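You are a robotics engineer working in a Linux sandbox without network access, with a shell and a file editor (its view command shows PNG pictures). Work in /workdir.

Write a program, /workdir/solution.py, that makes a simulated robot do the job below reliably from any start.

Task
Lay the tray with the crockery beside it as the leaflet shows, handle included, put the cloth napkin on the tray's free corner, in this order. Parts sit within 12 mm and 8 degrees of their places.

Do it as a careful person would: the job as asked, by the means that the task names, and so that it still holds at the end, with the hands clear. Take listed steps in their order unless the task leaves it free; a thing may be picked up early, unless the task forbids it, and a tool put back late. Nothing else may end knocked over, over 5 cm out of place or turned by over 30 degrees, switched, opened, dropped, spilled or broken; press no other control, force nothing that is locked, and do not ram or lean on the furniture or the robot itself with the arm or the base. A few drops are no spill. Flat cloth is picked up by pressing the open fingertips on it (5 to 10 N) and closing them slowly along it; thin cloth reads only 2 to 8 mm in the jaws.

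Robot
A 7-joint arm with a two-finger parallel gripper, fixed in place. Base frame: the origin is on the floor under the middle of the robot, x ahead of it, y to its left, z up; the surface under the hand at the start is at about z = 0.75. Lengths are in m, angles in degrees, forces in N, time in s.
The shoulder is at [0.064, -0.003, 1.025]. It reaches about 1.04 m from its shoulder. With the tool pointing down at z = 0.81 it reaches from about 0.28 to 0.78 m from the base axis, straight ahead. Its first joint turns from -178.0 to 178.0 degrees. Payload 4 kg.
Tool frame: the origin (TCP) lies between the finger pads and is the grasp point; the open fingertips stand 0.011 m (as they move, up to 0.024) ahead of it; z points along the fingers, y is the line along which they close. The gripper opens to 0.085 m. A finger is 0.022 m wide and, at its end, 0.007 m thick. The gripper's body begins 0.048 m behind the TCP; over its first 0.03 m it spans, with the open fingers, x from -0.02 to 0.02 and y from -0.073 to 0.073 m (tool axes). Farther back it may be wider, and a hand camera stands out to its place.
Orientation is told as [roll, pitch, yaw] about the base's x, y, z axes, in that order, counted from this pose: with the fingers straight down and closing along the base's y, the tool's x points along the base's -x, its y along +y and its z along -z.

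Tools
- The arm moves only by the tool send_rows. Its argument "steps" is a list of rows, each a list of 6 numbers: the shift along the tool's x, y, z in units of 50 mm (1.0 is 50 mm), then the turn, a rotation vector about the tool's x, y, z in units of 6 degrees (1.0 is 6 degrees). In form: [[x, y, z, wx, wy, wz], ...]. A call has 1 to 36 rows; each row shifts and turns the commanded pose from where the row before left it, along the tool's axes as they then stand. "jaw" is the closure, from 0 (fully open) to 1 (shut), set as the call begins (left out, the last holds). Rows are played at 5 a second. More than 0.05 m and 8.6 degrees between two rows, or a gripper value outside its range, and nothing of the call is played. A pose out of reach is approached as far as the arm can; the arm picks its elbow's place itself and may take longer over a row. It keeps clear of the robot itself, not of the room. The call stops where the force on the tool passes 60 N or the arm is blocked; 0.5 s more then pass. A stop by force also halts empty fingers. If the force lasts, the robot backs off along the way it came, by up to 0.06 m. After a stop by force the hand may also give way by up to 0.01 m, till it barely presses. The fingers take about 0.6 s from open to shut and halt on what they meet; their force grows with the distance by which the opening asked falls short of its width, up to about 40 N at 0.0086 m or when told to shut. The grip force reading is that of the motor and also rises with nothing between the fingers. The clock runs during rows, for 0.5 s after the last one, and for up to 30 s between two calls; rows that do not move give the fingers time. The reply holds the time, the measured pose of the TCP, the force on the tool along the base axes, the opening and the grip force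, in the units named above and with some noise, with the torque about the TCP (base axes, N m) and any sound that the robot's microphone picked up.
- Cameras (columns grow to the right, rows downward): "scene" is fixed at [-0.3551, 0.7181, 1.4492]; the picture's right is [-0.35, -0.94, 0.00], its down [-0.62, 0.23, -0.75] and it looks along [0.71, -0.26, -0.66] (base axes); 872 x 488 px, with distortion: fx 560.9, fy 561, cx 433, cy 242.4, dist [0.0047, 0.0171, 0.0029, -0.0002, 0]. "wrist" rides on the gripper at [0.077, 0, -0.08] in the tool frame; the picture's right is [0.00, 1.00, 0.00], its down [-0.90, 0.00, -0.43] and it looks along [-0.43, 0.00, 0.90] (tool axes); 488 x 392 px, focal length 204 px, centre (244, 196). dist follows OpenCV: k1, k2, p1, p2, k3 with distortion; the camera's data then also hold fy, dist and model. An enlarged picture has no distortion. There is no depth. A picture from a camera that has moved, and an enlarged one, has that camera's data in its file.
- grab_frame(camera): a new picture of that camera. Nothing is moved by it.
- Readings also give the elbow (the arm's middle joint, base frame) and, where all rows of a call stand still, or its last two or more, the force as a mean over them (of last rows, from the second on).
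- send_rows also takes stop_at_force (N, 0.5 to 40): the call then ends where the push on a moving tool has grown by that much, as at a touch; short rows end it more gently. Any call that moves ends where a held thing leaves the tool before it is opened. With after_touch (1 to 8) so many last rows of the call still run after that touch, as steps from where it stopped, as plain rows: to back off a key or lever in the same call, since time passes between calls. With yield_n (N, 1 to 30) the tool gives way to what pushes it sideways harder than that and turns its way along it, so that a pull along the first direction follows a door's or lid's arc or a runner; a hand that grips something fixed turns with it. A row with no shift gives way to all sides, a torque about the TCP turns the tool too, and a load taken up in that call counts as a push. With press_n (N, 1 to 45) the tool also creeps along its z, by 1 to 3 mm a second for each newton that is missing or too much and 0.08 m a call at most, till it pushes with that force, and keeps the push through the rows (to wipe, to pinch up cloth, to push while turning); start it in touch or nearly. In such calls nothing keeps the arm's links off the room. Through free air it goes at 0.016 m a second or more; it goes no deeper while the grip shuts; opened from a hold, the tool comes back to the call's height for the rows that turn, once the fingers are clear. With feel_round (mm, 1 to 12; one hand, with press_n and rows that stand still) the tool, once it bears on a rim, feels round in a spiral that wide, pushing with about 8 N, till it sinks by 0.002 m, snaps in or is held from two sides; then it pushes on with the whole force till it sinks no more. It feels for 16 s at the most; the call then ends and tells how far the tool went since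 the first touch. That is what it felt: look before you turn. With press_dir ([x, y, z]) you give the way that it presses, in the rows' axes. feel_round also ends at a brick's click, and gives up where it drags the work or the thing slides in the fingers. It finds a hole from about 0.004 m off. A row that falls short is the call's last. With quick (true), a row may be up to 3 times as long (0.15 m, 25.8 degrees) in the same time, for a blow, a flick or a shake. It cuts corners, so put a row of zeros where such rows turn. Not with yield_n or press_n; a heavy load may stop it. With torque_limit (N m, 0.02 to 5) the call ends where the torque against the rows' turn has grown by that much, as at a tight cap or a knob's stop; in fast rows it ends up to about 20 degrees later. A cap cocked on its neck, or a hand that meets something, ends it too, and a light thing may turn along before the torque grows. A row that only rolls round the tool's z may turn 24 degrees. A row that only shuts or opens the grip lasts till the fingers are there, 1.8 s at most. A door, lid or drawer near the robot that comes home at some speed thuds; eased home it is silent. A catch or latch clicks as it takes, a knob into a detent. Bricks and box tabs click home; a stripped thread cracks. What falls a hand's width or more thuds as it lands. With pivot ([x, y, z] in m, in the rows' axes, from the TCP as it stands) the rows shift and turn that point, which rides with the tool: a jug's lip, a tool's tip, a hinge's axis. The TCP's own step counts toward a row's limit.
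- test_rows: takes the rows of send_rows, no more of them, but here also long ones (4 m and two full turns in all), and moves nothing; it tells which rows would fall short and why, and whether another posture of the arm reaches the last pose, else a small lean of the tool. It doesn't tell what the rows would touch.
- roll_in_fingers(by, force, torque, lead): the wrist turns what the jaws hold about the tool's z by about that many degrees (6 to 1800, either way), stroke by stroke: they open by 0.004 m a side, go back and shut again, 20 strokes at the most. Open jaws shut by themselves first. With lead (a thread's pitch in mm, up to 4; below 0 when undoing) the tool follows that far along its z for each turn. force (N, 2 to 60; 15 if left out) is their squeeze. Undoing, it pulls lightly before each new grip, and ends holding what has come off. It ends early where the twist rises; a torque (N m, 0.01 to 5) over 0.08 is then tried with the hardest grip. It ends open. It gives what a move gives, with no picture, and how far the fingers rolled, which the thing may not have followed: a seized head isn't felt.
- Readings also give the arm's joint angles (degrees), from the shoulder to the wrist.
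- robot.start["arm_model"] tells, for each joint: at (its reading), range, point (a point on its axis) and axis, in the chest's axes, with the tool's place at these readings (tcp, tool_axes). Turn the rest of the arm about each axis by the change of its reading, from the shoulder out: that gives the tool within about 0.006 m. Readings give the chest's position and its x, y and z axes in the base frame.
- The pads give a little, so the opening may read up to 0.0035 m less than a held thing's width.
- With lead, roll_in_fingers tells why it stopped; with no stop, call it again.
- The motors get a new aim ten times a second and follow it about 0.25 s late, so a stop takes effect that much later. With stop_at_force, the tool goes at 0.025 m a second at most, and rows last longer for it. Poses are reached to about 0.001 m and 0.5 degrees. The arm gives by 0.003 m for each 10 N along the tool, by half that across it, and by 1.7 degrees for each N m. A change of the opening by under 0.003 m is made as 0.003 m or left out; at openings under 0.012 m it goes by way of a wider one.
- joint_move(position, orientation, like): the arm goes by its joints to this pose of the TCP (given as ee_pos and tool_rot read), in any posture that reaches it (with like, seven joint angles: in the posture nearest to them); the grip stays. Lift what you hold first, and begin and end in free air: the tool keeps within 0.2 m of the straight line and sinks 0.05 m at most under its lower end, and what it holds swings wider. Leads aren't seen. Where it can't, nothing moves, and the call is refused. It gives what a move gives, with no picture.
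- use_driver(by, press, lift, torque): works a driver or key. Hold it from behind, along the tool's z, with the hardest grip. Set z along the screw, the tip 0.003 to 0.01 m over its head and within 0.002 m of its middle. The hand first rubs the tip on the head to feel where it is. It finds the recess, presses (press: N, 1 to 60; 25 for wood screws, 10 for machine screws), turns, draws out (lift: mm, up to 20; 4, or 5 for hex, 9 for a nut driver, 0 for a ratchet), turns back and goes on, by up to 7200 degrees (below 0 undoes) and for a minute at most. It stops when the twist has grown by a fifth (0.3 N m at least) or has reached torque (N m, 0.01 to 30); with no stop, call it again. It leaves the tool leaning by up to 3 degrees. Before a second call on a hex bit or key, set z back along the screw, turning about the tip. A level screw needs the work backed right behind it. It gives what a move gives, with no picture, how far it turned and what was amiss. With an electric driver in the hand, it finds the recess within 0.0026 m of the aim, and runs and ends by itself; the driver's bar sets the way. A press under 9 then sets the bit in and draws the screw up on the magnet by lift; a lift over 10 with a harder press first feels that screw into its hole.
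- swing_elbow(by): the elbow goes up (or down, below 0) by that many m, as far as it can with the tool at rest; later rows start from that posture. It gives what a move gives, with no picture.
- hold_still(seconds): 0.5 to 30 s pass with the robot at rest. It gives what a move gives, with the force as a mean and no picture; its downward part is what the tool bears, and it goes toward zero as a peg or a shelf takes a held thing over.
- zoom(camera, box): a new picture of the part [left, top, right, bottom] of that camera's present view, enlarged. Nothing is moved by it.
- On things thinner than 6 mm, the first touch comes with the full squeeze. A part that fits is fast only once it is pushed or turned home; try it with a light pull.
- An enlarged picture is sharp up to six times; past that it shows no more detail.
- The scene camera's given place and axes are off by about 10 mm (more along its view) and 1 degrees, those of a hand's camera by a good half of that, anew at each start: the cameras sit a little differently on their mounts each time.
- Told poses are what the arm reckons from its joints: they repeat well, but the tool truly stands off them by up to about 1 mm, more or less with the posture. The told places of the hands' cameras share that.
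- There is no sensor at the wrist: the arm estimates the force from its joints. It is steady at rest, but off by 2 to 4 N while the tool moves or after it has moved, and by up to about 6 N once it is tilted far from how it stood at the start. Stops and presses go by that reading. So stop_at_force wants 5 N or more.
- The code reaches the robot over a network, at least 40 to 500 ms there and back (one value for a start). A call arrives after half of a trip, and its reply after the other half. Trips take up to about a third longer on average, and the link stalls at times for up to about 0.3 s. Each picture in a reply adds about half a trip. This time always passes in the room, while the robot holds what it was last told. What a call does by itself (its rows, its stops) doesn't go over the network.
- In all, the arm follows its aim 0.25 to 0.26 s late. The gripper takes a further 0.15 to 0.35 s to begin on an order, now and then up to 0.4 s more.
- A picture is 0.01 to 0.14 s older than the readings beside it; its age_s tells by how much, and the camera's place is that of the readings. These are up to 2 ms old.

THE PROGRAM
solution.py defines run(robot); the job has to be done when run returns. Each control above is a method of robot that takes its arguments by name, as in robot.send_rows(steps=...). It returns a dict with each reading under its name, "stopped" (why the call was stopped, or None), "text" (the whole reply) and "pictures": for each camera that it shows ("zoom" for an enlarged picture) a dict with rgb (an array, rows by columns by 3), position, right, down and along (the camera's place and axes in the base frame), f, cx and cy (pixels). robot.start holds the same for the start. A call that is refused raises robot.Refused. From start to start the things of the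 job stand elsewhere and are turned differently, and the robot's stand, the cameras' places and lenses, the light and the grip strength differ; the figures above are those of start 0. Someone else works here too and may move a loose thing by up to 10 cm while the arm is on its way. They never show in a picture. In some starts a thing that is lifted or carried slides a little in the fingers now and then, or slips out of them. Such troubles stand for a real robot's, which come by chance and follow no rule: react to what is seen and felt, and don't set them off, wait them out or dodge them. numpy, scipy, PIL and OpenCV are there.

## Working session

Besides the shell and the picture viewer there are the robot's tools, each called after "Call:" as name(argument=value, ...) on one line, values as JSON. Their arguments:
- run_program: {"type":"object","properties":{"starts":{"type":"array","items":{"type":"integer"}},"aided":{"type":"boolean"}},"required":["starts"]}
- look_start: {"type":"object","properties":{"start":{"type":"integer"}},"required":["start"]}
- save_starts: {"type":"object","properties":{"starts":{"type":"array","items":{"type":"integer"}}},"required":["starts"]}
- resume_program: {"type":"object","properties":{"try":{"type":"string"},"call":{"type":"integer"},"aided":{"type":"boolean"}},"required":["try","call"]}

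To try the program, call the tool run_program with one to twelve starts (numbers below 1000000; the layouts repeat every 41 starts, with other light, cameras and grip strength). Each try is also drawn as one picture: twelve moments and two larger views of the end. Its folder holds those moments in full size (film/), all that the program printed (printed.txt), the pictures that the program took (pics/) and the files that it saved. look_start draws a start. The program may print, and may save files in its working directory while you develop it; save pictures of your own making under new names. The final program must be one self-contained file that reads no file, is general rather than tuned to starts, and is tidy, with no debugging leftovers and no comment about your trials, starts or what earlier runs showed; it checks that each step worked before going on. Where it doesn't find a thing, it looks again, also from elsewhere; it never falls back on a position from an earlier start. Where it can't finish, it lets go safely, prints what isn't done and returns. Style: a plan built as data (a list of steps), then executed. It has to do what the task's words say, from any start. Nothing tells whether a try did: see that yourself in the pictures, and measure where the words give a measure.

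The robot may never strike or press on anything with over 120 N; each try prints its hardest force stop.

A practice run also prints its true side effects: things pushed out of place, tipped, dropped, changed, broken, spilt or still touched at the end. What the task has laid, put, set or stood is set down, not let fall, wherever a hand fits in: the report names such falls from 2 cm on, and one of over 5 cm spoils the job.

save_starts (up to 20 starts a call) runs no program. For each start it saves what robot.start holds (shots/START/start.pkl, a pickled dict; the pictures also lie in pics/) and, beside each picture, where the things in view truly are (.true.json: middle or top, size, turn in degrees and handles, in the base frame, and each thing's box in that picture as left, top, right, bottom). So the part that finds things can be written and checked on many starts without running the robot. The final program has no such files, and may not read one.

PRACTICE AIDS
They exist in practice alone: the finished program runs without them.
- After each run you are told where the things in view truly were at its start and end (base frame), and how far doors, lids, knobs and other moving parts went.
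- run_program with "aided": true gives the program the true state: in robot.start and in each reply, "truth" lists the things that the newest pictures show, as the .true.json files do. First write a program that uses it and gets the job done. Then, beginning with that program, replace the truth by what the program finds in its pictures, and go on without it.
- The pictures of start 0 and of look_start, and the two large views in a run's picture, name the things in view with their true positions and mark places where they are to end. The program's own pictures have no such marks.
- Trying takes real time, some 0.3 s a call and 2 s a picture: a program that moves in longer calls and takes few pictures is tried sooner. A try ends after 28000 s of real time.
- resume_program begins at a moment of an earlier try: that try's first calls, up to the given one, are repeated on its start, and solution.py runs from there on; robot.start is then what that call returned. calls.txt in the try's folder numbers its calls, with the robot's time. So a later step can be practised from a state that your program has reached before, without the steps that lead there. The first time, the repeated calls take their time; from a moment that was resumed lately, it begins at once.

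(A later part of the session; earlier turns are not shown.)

Call:
run_program(starts=[8,9,14,22,28,40], aided=true)

```text
start 8: the program ran to its end; ended at 146 s after 89 calls; force stops 0; side effects: none; picture: runs/020_start8/film.png
truly, at the start (base frame, m): saucer middle [0.551, 0.384, 0.761], turned -46.0 degrees; coffee cup middle [0.118, 0.733, 0.784], turned 175.0 degrees; steel creamer middle [0.014, 0.645, 0.777], turned -42.0 degrees; small sugar pot middle [0.363, 0.243, 0.778], turned -69.0 degrees; cloth napkin middle [0.261, 0.393, 0.752], its own corners [[0.183, 0.401, 0.751], [0.189, 0.387, 0.753], [0.191, 0.392, 0.753], [0.188, 0.396, 0.755]], 28% lying open; tray's free corner top [0.379, 0.472, 0.754], turned -44.0 degrees
truly, at the end (base frame, m): saucer middle [0.449, 0.472, 0.773], turned -37.0 degrees; coffee cup middle [0.118, 0.733, 0.784], turned 175.0 degrees; steel creamer middle [0.014, 0.645, 0.777], turned -42.0 degrees; small sugar pot middle [0.363, 0.243, 0.778], turned -69.0 degrees; cloth napkin middle [0.261, 0.393, 0.752], its own corners [[0.183, 0.401, 0.751], [0.189, 0.387, 0.753], [0.191, 0.392, 0.753], [0.188, 0.396, 0.755]], 28% lying open; tray's free corner top [0.379, 0.472, 0.754], turned -44.0 degrees; wooden tray middle [0.343, 0.554, 0.757], turned -44.0 degrees; leaflet middle [0.554, 0.73, 0.883], turned -42.0 degrees
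Stopped: the saucer is not in its place.
Not done: lay saucer; lay cup; lay creamer; lay sugar pot; check saucer, cup, creamer, sugar pot; lay napkin; check saucer, cup, creamer, sugar pot; withdraw hand

start 9: the program ran to its end; ended at 275 s after 144 calls; force stops 0; side effects: none; picture: runs/020_start9/film.png
truly, at the start (base frame, m): saucer middle [0.505, 0.343, 0.761], turned 37.0 degrees; coffee cup middle [0.138, 0.736, 0.784], turned -95.0 degrees; steel creamer middle [0.013, 0.626, 0.777], turned -28.0 degrees; small sugar pot middle [0.362, 0.229, 0.778], turned -68.0 degrees; cloth napkin middle [0.261, 0.393, 0.752], its own corners [[0.183, 0.401, 0.751], [0.189, 0.387, 0.753], [0.191, 0.392, 0.753], [0.188, 0.396, 0.755]], 28% lying open; tray's free corner top [0.379, 0.472, 0.754], turned -44.0 degrees; wooden tray middle [0.343, 0.554, 0.757], turned -44.0 degrees
truly, at the end (base frame, m): saucer middle [0.304, 0.593, 0.765], turned 38.0 degrees; coffee cup middle [0.312, 0.582, 0.796], turned -65.0 degrees; steel creamer middle [0.433, 0.563, 0.781], turned -46.0 degrees; small sugar pot middle [0.472, 0.526, 0.782], turned -54.0 degrees; cloth napkin middle [0.376, 0.468, 0.757], its own corners [[0.297, 0.468, 0.756], [0.306, 0.458, 0.758], [0.307, 0.464, 0.758], [0.305, 0.468, 0.76]], 27% lying open; tray's free corner top [0.379, 0.472, 0.754], turned -44.0 degrees; wooden tray middle [0.343, 0.554, 0.757], turned -44.0 degrees
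The tray is laid and the napkin lies on its free corner.

start 14: the program ran to its end; ended at 309 s after 191 calls; force stops 0; side effects: none; picture: runs/020_start14/film.png
truly, at the start (base frame, m): saucer middle [0.744, 0.294, 0.761], turned -25.0 degrees; coffee cup middle [0.349, 0.636, 0.784], turned 53.0 degrees; steel creamer middle [0.219, 0.573, 0.777], turned -24.0 degrees; small sugar pot middle [0.594, 0.161, 0.778], turned -31.0 degrees; cloth napkin middle [0.473, 0.322, 0.752], its own corners [[0.395, 0.33, 0.751], [0.401, 0.316, 0.753], [0.403, 0.322, 0.753], [0.4, 0.325, 0.755]], 28% lying open; tray's free corner top [0.591, 0.402, 0.754], turned -44.0 degrees
truly, at the end (base frame, m): saucer middle [0.517, 0.521, 0.765], turned 5.0 degrees; coffee cup middle [0.523, 0.509, 0.796], turned -66.0 degrees; steel creamer middle [0.645, 0.493, 0.781], turned -45.0 degrees; small sugar pot middle [0.683, 0.455, 0.782], turned -35.0 degrees; cloth napkin middle [0.597, 0.404, 0.77], its own corners [[0.539, 0.414, 0.755], [0.546, 0.412, 0.756], [0.547, 0.42, 0.756], [0.542, 0.423, 0.757]], 14% lying open; tray's free corner top [0.591, 0.402, 0.754], turned -44.0 degrees; wooden tray middle [0.556, 0.483, 0.757], turned -44.0 degrees; leaflet middle [0.693, 0.672, 0.883], turned -46.0 degrees
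The tray is laid and the napkin lies on its free corner.

start 22: the program ran to its end; ended at 314 s after 193 calls; force stops 0; side effects: none; picture: runs/020_start22/film.png
truly, at the start (base frame, m): saucer middle [0.733, -0.168, 0.761], turned -84.0 degrees; coffee cup middle [0.726, 0.374, 0.784], turned 83.0 degrees; steel creamer middle [0.568, 0.433, 0.777], turned -122.0 degrees; small sugar pot middle [0.554, -0.146, 0.778], turned -107.0 degrees; cloth napkin middle [0.562, 0.043, 0.752], its own corners [[0.513, 0.104, 0.751], [0.507, 0.09, 0.753], [0.512, 0.092, 0.753], [0.513, 0.097, 0.755]], 28% lying open; tray's free corner top [0.702, 0.016, 0.754], turned -89.0 degrees
truly, at the end (base frame, m): saucer middle [0.735, 0.154, 0.765], turned -69.0 degrees; coffee cup middle [0.73, 0.138, 0.796], turned -110.0 degrees; steel creamer middle [0.804, 0.042, 0.781], turned -89.0 degrees; small sugar pot middle [0.805, -0.012, 0.782], turned -107.0 degrees; cloth napkin middle [0.7, 0.014, 0.759], its own corners [[0.665, 0.069, 0.755], [0.64, 0.051, 0.755], [0.65, 0.062, 0.761], [0.658, 0.067, 0.769]], 26% lying open; tray's free corner top [0.702, 0.016, 0.754], turned -89.0 degrees; wooden tray middle [0.735, 0.098, 0.757], turned -89.0 degrees
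The tray is laid and the napkin lies on its free corner.

start 28: the program ran to its end; ended at 316 s after 173 calls; force stops 0; side effects: none; picture: runs/020_start28/film.png
truly, at the start (base frame, m): saucer middle [0.604, 0.453, 0.761], turned 51.0 degrees; coffee cup middle [0.209, 0.849, 0.784], turned 64.0 degrees; steel creamer middle [0.064, 0.692, 0.777], turned -16.0 degrees; small sugar pot middle [0.453, 0.323, 0.778], turned -12.0 degrees; cloth napkin middle [0.332, 0.464, 0.752], its own corners [[0.253, 0.472, 0.751], [0.26, 0.458, 0.753], [0.261, 0.463, 0.753], [0.259, 0.467, 0.755]], 28% lying open; tray's free corner top [0.449, 0.543, 0.754], turned -44.0 degrees
truly, at the end (base frame, m): saucer middle [0.374, 0.665, 0.765], turned 66.0 degrees; coffee cup middle [0.381, 0.651, 0.796], turned -63.0 degrees; steel creamer middle [0.502, 0.634, 0.781], turned -44.0 degrees; small sugar pot middle [0.541, 0.597, 0.782], turned -12.0 degrees; cloth napkin middle [0.446, 0.538, 0.758], its own corners [[0.367, 0.539, 0.756], [0.376, 0.529, 0.758], [0.377, 0.535, 0.758], [0.375, 0.539, 0.76]], 27% lying open; tray's free corner top [0.449, 0.543, 0.754], turned -44.0 degrees; wooden tray middle [0.414, 0.625, 0.757], turned -44.0 degrees
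The tray is laid and the napkin lies on its free corner.

start 40: the program ran to its end; ended at 263 s after 145 calls; force stops 0; side effects: none; picture: runs/020_start40/film.png
truly, at the start (base frame, m): saucer middle [0.583, 0.356, 0.761], turned -37.0 degrees; coffee cup middle [0.242, 0.781, 0.784], turned 144.0 degrees; steel creamer middle [0.147, 0.686, 0.777], turned -32.0 degrees; small sugar pot middle [0.449, 0.287, 0.778], turned -37.0 degrees; cloth napkin middle [0.367, 0.428, 0.752], its own corners [[0.289, 0.436, 0.751], [0.295, 0.422, 0.753], [0.297, 0.428, 0.753], [0.294, 0.431, 0.755]], 28% lying open; tray's free corner top [0.485, 0.508, 0.754], turned -44.0 degrees; wooden tray middle [0.449, 0.589, 0.757], turned -44.0 degrees
truly, at the end (base frame, m): saucer middle [0.412, 0.627, 0.765], turned -21.0 degrees; coffee cup middle [0.416, 0.615, 0.796], turned -62.0 degrees; steel creamer middle [0.541, 0.6, 0.781], turned -44.0 degrees; small sugar pot middle [0.578, 0.562, 0.782], turned -37.0 degrees; cloth napkin middle [0.472, 0.491, 0.762], its own corners [[0.402, 0.494, 0.759], [0.409, 0.492, 0.758], [0.411, 0.499, 0.758], [0.411, 0.501, 0.758]], 22% lying open; tray's free corner top [0.485, 0.508, 0.754], turned -44.0 degrees; wooden tray middle [0.449, 0.589, 0.757], turned -44.0 degrees; leaflet middle [0.688, 0.732, 0.883], turned -51.0 degrees
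Stopped: no clear way to move the napkin.
Not done: lay napkin; check saucer, cup, creamer, sugar pot; withdraw hand
```

```bash
cd /workdir; awk '/FIND saucer/{f=1} f' runs/020_start8/trace.txt | grep -vE "^WATCH|find saucer" | sed 's/ tray \[.*//; s/ q \[[^]]*\]//' | cut -c1-190 | head -70
```

```text
FIND saucer [0.5513, 0.3844, 0.75] -44.1 err 0.5 mm -0.0 deg off 324.0 mm 0.0 deg
24 pick saucer t=47 n=8 [0.6052, 0.2919, 0.8928] F [0.7, 1.3, -1.5] w 0.02 g 0.0  
25 pick saucer t=50 n=5 [0.6054, 0.291, 0.796] F [2.4, -1.3, -0.8] w 0.02 g 0.0  
STILL_THERE ('saucer', np.True_)
27 pick saucer t=52 n=7 [0.5923, 0.3138, 0.7785] F [2.8, 0.8, -1.4] w 0.02 g 0.0  
28 pick saucer t=54 n=4 [0.5923, 0.3137, 0.7807] F [0.8, 0.0, 0.2] w 0.006 g 34.9  
PICK ('saucer', True, 'lean', [-28.0, 48.0, 0.0], 'cost 0.0')
29 carry saucer t=57 n=7 [0.5923, 0.3132, 0.84] F [1.0, -0.1, -3.7] w 0.0 g 28.3 STOP stopped in row 7: the held thing left the tool; the commande 
     true saucer [0.551, 0.385, 0.763] -> [0.555, 0.379, 0.761] yaw -46.0 -> -47.0 tilt 0 @ carry saucer
30 let_go saucer t=59 n=4 [0.5923, 0.3132, 0.8399] F [1.2, -0.4, -3.4] w 0.02 g 0.0  
31 let_go saucer t=60 n=3 [0.6052, 0.2912, 0.8572] F [2.2, 0.2, -3.8] w 0.02 g 0.0  
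CARRY ('saucer', False, 'turn 0', 'lift 0.062')
MEASURE ok
FIND saucer [0.5556, 0.3789, 0.75] -44.1 err 0.6 mm -0.0 deg off 330.8 mm 0.0 deg
37 pick saucer t=68 n=8 [0.6096, 0.2865, 0.8906] F [1.0, 2.1, -0.8] w 0.0204 g 0.1  
38 pick saucer t=69 n=5 [0.6079, 0.2866, 0.7948] F [3.0, 2.2, -1.2] w 0.0204 g 0.0  
STILL_THERE ('saucer', np.True_)
40 pick saucer t=72 n=6 [0.5971, 0.3066, 0.7796] F [2.9, 0.7, -2.5] w 0.0204 g 0.2  
41 pick saucer t=74 n=4 [0.5971, 0.3069, 0.7809] F [3.0, -0.6, 0.3] w 0.0056 g 34.4  
PICK ('saucer', True, 'lean', [-28.0, 48.0, 0.0], 'cost 0.0')
42 carry saucer t=76 n=7 [0.596, 0.3089, 0.8407] F [2.1, 2.5, -5.0] w 0.0036 g 32.7  
     true saucer [0.555, 0.379, 0.762] -> [0.556, 0.378, 0.807] yaw -47.0 -> -46.0 tilt 14 @ carry saucer
43 carry saucer t=79 n=22 [0.4722, 0.4126, 0.8416] F [2.8, 0.0, -1.4] w 0.0 g 26.5 STOP stopped in row 11: the held thing left the tool; the command 
     true saucer [0.556, 0.378, 0.807] -> [0.449, 0.472, 0.773] yaw -46.0 -> -37.0 tilt 14 @ carry saucer
44 let_go saucer t=81 n=4 [0.4718, 0.4125, 0.8415] F [2.8, -0.4, -1.2] w 0.02 g 0.1  
45 let_go saucer t=82 n=4 [0.4844, 0.3907, 0.8583] F [2.2, -0.1, -1.9] w 0.02 g 0.1  
CARRY ('saucer', False, 'turn 0', 'lift 0.062')
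MEASURE ok
FIND saucer [0.4517, 0.471, 0.754] -44.1 err 2.9 mm -0.0 deg off 192.2 mm 0.0 deg
51 pick saucer t=92 n=10 [0.5047, 0.3789, 0.8888] F [1.8, 1.0, 0.1] w 0.0196 g 0.0  
52 pick saucer t=94 n=5 [0.5051, 0.3774, 0.8005] F [-0.2, -1.1, 0.0] w 0.0196 g 0.2  
STILL_THERE ('saucer', False)
PICK ('saucer', False, 'lean', [-28.0, 48.0, 0.0], 'cost 0.0')
MEASURE ok
FIND saucer [0.4515, 0.4706, 0.754] -44.1 err 2.8 mm -0.0 deg off 192.2 mm 0.0 deg
59 pick saucer t=104 n=10 [0.5055, 0.3784, 0.8909] F [2.2, 0.3, -0.6] w 0.0204 g 0.1  
60 pick saucer t=106 n=5 [0.5054, 0.3772, 0.7993] F [2.8, -0.5, -1.1] w 0.0204 g 0.0  
STILL_THERE ('saucer', False)
PICK ('saucer', False, 'lean', [-28.0, 48.0, 0.0], 'cost 0.0')
MEASURE ok
FIND saucer [0.4516, 0.4705, 0.754] -44.1 err 3.0 mm -0.0 deg off 192.3 mm 0.0 deg
67 pick saucer t=116 n=10 [0.5051, 0.3778, 0.8908] F [0.8, -0.2, -0.1] w 0.0204 g 0.0  
68 pick saucer t=118 n=5 [0.5054, 0.3774, 0.7999] F [1.4, -0.9, -1.3] w 0.0204 g 0.0  
STILL_THERE ('saucer', False)
PICK ('saucer', False, 'lean', [-28.0, 48.0, 0.0], 'cost 0.0')
MEASURE ok
FIND saucer [0.4513, 0.4706, 0.754] -44.1 err 2.7 mm -0.0 deg off 192.1 mm 0.0 deg
75 pick saucer t=127 n=10 [0.5045, 0.3778, 0.8902] F [2.7, 1.9, -1.3] w 0.0196 g 0.0  
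76 pick saucer t=128 n=5 [0.5048, 0.3779, 0.8] F [3.0, 0.7, -0.2] w 0.0196 g 0.0  
STILL_THERE ('saucer', False)
PICK ('saucer', False, 'lean', [-28.0, 48.0, 0.0], 'cost 0.0')
MEASURE ok
FIND saucer [0.4513, 0.4705, 0.754] -44.1 err 2.7 mm -0.0 deg off 192.1 mm 0.0 deg
83 pick saucer t=137 n=10 [0.5051, 0.3786, 0.8903] F [1.1, -0.7, -1.7] w 0.02 g 0.1  
84 pick saucer t=140 n=5 [0.5046, 0.3775, 0.8006] F [0.5, 0.6, -2.2] w 0.02 g 0.0  
STILL_THERE ('saucer', False)
PICK ('saucer', False, 'lean', [-28.0, 48.0, 0.0], 'cost 0.0')
MEASURE ok
FIND saucer [0.4514, 0.4706, 0.754] -44.1 err 2.8 mm -0.0 deg off 192.1 mm 0.0 deg
real 107 s
```

```bash
cd /workdir && for s in 14 40 22; do echo == $s; grep -E "napkin" runs/020_start$s/trace.txt | awk '/STILL_THERE/{f=1} f' | grep -vE "find napkin|pick napkin t.*w 0.0[1-7]" | cut -c1-175 | sed 's/ q \[.*\]//; s/yaw None.*@/@/; s/ tray \[.*//'; done
```

```text
== 14
STILL_THERE ('napkin', np.True_)
     true napkin [0.473, 0.322, 0.752] -> [0.474, 0.323, 0.755] @ pick napkin
133 pick napkin t=217 n=2 [0.475, 0.3246, 0.7769] F [0.4, 0.3, 6.5] w 0.0056 g 4.8  
PICK ('napkin', True, 'lean', [0.0, 0.0, 0.0], 'cost 0.0')
134 carry napkin t=219 n=5 [0.4723, 0.3226, 0.8211] F [0.6, 2.3, -0.2] w 0.0036 g 36.5  
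     true napkin [0.474, 0.324, 0.76] -> [0.472, 0.322, 0.799] @ carry napkin
135 carry napkin t=222 n=10 [0.5928, 0.4012, 0.824] F [0.5, 0.4, -0.9] w 0.0036 g 36.8  
     true napkin [0.472, 0.322, 0.799] -> [0.593, 0.401, 0.802] @ carry napkin
136 set_down napkin t=225 n=14 [0.5944, 0.4024, 0.7871] F [0.1, 2.2, 1.5] w 0.0036 g 36.6 STOP stopped in row 12: the force on the tool change
     true napkin [0.593, 0.401, 0.802] -> [0.593, 0.401, 0.768] @ set_down napkin
137 let_go napkin t=226 n=3 [0.5942, 0.4023, 0.7849] F [-0.8, 2.1, 0.5] w 0.0196 g 0.1  
     true napkin [0.593, 0.401, 0.768] -> [0.59, 0.398, 0.767] @ let_go napkin
138 let_go napkin t=228 n=3 [0.5944, 0.4022, 0.7792] F [-0.6, 2.4, 3.3] w 0.0408 g 0.5  
     true napkin [0.59, 0.398, 0.767] -> [0.586, 0.394, 0.764] @ let_go napkin
139 let_go napkin t=230 n=3 [0.594, 0.402, 0.7771] F [-1.0, 2.2, 2.5] w 0.0548 g 0.5  
     true napkin [0.586, 0.394, 0.764] -> [0.584, 0.392, 0.763] @ let_go napkin
140 let_go napkin t=232 n=3 [0.5936, 0.402, 0.7738] F [-0.9, 0.9, 1.6] w 0.0701 g 0.5  
     true napkin [0.584, 0.392, 0.763] -> [0.581, 0.389, 0.762] @ let_go napkin
141 let_go napkin t=233 n=3 [0.5939, 0.4022, 0.7703] F [1.1, 1.4, 3.0] w 0.078 g 0.2  
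     true napkin [0.581, 0.389, 0.762] -> [0.579, 0.387, 0.761] @ let_go napkin
142 let_go napkin t=235 n=4 [0.594, 0.4017, 0.8002] F [0.0, 2.0, 1.7] w 0.078 g 0.1  
CARRY ('napkin', np.True_, 'turn 2', 'lift 0.058')
FIND napkin [0.5791, 0.3852, 0.754] -42.6 err 1.8 mm 2.8 deg off 22.2 mm 0.0 deg
STILL_THERE ('napkin', np.True_)
     true napkin [0.58, 0.387, 0.762] -> [0.581, 0.389, 0.764] @ pick napkin
     true napkin [0.581, 0.389, 0.764] -> [0.583, 0.391, 0.766] @ pick napkin
     true napkin [0.583, 0.391, 0.766] -> [0.583, 0.392, 0.77] @ pick napkin
     true napkin [0.583, 0.392, 0.77] -> [0.58, 0.389, 0.774] @ pick napkin
157 pick napkin t=262 n=2 [0.5807, 0.3861, 0.7807] F [-0.9, 2.0, 7.2] w 0.0053 g 5.7  
     true napkin [0.58, 0.389, 0.774] -> [0.578, 0.386, 0.774] @ pick napkin
PICK ('napkin', True, 'lean', [0.0, 0.0, 0.0], 'cost 3.6')
158 carry napkin t=264 n=5 [0.5773, 0.3841, 0.8206] F [-0.2, 1.1, 2.5] w 0.0053 g 4.2  
     true napkin [0.578, 0.386, 0.774] -> [0.575, 0.385, 0.813] @ carry napkin
159 carry napkin t=265 n=2 [0.5942, 0.4028, 0.8253] F [0.4, 3.2, 1.9] w 0.0053 g 4.9  
     true napkin [0.575, 0.385, 0.813] -> [0.592, 0.403, 0.818] @ carry napkin
160 set_down napkin t=269 n=14 [0.5937, 0.4017, 0.7816] F [0.3, 2.3, 3.7] w 0.0053 g 5.0 STOP stopped in row 14: the force on the tool changed
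     true napkin [0.592, 0.403, 0.818] -> [0.591, 0.401, 0.775] @ set_down napkin
161 let_go napkin t=270 n=3 [0.5935, 0.4012, 0.7811] F [0.3, 2.5, 2.8] w 0.0199 g 0.1  
162 let_go napkin t=272 n=3 [0.5935, 0.401, 0.7792] F [-0.3, 2.2, 2.7] w 0.04 g 0.3  
     true napkin [0.593, 0.402, 0.775] -> [0.595, 0.403, 0.772] @ let_go napkin
163 let_go napkin t=274 n=3 [0.5936, 0.401, 0.7754] F [-1.1, 1.2, 4.6] w 0.0552 g 0.4  
     true napkin [0.595, 0.403, 0.772] -> [0.597, 0.404, 0.77] @ let_go napkin
164 let_go napkin t=276 n=3 [0.5937, 0.401, 0.7711] F [0.2, 2.4, 1.5] w 0.0703 g 0.0  
165 let_go napkin t=277 n=3 [0.5934, 0.401, 0.7684] F [0.7, 1.5, 1.2] w 0.0785 g 0.0  
166 let_go napkin t=279 n=4 [0.5933, 0.401, 0.7984] F [-1.3, 2.1, 1.0] w 0.0785 g 0.1  
CARRY ('napkin', np.True_, 'turn -1', 'lift 0.054')
FIND napkin [0.5801, 0.4165, 0.754] -38.5 err 21.1 mm -2.5 deg off 19.8 mm 0.0 deg
STILL_THERE ('napkin', np.False_)
PICK ('napkin', False, 'lean', [0.0, 0.0, 0.0], 'cost 0.7')
FIND napkin [0.597, 0.4037, 0.754] -36.4 err 0.3 mm -0.4 deg off 3.8 mm 0.0 deg
== 40
STILL_THERE ('napkin', np.True_)
     true napkin [0.367, 0.429, 0.752] -> [0.369, 0.431, 0.755] @ pick napkin
132 pick napkin t=238 n=2 [0.3685, 0.4303, 0.777] F [1.1, -0.2, 7.0] w 0.0059 g 5.8  
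PICK ('napkin', True, 'lean', [0.0, 0.0, 0.0], 'cost 0.0')
133 carry napkin t=240 n=5 [0.3657, 0.4262, 0.8205] F [0.3, -0.3, -1.5] w 0.0036 g 40.7  
     true napkin [0.368, 0.43, 0.76] -> [0.365, 0.426, 0.797] @ carry napkin
134 carry napkin t=242 n=10 [0.4879, 0.5064, 0.8235] F [0.7, -0.7, -0.1] w 0.0036 g 40.9  
     true napkin [0.365, 0.426, 0.797] -> [0.488, 0.507, 0.8] @ carry napkin
135 set_down napkin t=246 n=14 [0.4882, 0.5076, 0.7871] F [1.6, 0.6, -0.3] w 0.0036 g 40.4 STOP stopped in row 13: the force on the tool chang
     true napkin [0.488, 0.507, 0.8] -> [0.487, 0.506, 0.768] @ set_down napkin
136 let_go napkin t=248 n=3 [0.4881, 0.5065, 0.7828] F [0.6, -0.6, 0.1] w 0.0196 g 0.0  
     true napkin [0.487, 0.506, 0.768] -> [0.483, 0.502, 0.766] @ let_go napkin
137 let_go napkin t=250 n=3 [0.4885, 0.5072, 0.7785] F [-0.3, -0.8, 3.9] w 0.0409 g 0.8  
     true napkin [0.483, 0.502, 0.766] -> [0.479, 0.498, 0.764] @ let_go napkin
138 let_go napkin t=252 n=3 [0.4884, 0.5071, 0.7763] F [1.7, -1.0, 4.0] w 0.0549 g 1.0  
     true napkin [0.479, 0.498, 0.764] -> [0.476, 0.495, 0.763] @ let_go napkin
139 let_go napkin t=253 n=3 [0.488, 0.5073, 0.7724] F [-0.4, -0.2, 2.0] w 0.0703 g 0.9  
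     true napkin [0.476, 0.495, 0.763] -> [0.474, 0.492, 0.762] @ let_go napkin
140 let_go napkin t=255 n=3 [0.4876, 0.5069, 0.7694] F [0.4, -0.4, 4.1] w 0.0787 g 1.4  
141 let_go napkin t=257 n=4 [0.4879, 0.5069, 0.7974] F [0.5, -0.1, -0.4] w 0.0784 g 0.0  
CARRY ('napkin', np.True_, 'turn 2', 'lift 0.058')
FIND napkin [0.4713, 0.4872, 0.754] -42.4 err 3.9 mm -0.6 deg off 25.3 mm 0.0 deg
== 22
STILL_THERE ('napkin', np.True_)
     true napkin [0.563, 0.043, 0.752] -> [0.564, 0.043, 0.755] @ pick napkin
143 pick napkin t=234 n=2 [0.5642, 0.0435, 0.7767] F [1.1, -0.9, 7.1] w 0.0051 g 6.2  
PICK ('napkin', True, 'lean', [0.0, 0.0, 0.0], 'cost 0.0')
144 carry napkin t=235 n=5 [0.5602, 0.0441, 0.8215] F [-0.8, 1.3, -0.2] w 0.0037 g 40.9  
     true napkin [0.564, 0.043, 0.76] -> [0.56, 0.044, 0.799] @ carry napkin
145 carry napkin t=238 n=10 [0.7029, 0.0142, 0.8231] F [1.3, 0.1, 1.7] w 0.0037 g 40.9  
     true napkin [0.56, 0.044, 0.799] -> [0.703, 0.014, 0.801] @ carry napkin
146 set_down napkin t=242 n=14 [0.7035, 0.0138, 0.7827] F [-0.9, -0.8, 3.4] w 0.0037 g 40.8 STOP stopped in row 14: the force on the tool chang
     true napkin [0.703, 0.014, 0.801] -> [0.702, 0.014, 0.766] @ set_down napkin
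147 let_go napkin t=243 n=3 [0.7027, 0.0147, 0.7807] F [-1.3, 1.0, 3.0] w 0.0197 g 0.1  
     true napkin [0.702, 0.014, 0.766] -> [0.699, 0.015, 0.765] @ let_go napkin
148 let_go napkin t=245 n=3 [0.7031, 0.0149, 0.7786] F [-1.1, -0.7, 4.6] w 0.0408 g 0.6  
149 let_go napkin t=247 n=3 [0.7028, 0.0145, 0.7762] F [-0.2, -0.3, 5.3] w 0.0558 g 0.1  
     true napkin [0.698, 0.016, 0.763] -> [0.697, 0.015, 0.76] @ let_go napkin
150 let_go napkin t=249 n=3 [0.7029, 0.0144, 0.7736] F [1.0, -0.6, 0.3] w 0.0707 g 0.0  
151 let_go napkin t=251 n=3 [0.7034, 0.0144, 0.7702] F [-0.3, 0.7, 3.1] w 0.0789 g 0.4  
152 let_go napkin t=252 n=3 [0.702, 0.0145, 0.798] F [0.2, -0.8, -1.7] w 0.0789 g 0.0  
CARRY ('napkin', np.True_, 'turn 2', 'lift 0.058')
FIND napkin [0.6925, 0.0161, 0.754] -84.5 err 1.5 mm 2.3 deg off 10.1 mm 0.0 deg
STILL_THERE ('napkin', np.True_)
     true napkin [0.695, 0.016, 0.757] -> [0.697, 0.016, 0.761] @ pick napkin
167 pick napkin t=280 n=2 [0.6949, 0.0159, 0.7813] F [-0.9, -1.1, 8.0] w 0.0048 g 7.1  
PICK ('napkin', True, 'lean', [0.0, 0.0, 0.0], 'cost 0.0')
168 carry napkin t=282 n=5 [0.6905, 0.0165, 0.8191] F [0.1, 0.2, 0.4] w 0.0044 g 5.5  
     true napkin [0.695, 0.015, 0.765] -> [0.69, 0.015, 0.797] @ carry napkin
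169 carry napkin t=283 n=2 [0.7026, 0.0142, 0.8246] F [0.7, 0.9, -0.8] w 0.0044 g 5.9  
     true napkin [0.69, 0.015, 0.797] -> [0.703, 0.013, 0.803] @ carry napkin
170 set_down napkin t=286 n=14 [0.7036, 0.0146, 0.7821] F [0.9, 0.5, 3.6] w 0.0044 g 5.9 STOP stopped in row 14: the force on the tool changed 
     true napkin [0.703, 0.013, 0.803] -> [0.704, 0.013, 0.766] @ set_down napkin
171 let_go napkin t=288 n=3 [0.7029, 0.014, 0.7818] F [0.4, 1.4, 2.9] w 0.0204 g 0.0  
172 let_go napkin t=290 n=3 [0.7036, 0.0144, 0.7795] F [-0.5, -0.6, 4.3] w 0.0408 g 0.7  
173 let_go napkin t=292 n=3 [0.7034, 0.014, 0.7773] F [-0.2, -1.6, 4.3] w 0.0547 g 0.9  
174 let_go napkin t=293 n=3 [0.7025, 0.0143, 0.7737] F [0.9, -0.8, 3.1] w 0.07 g 0.5  
175 let_go napkin t=295 n=3 [0.7025, 0.0139, 0.7719] F [-0.4, -1.1, 3.3] w 0.0779 g 0.3  
176 let_go napkin t=296 n=3 [0.7029, 0.0139, 0.8022] F [-0.5, -0.8, 0.3] w 0.0779 g 0.1  
CARRY ('napkin', np.True_, 'turn -5', 'lift 0.054')
FIND napkin [0.6966, 0.0131, 0.754] -86.8 err 3.5 mm 0.6 deg off 5.9 mm 0.0 deg
```

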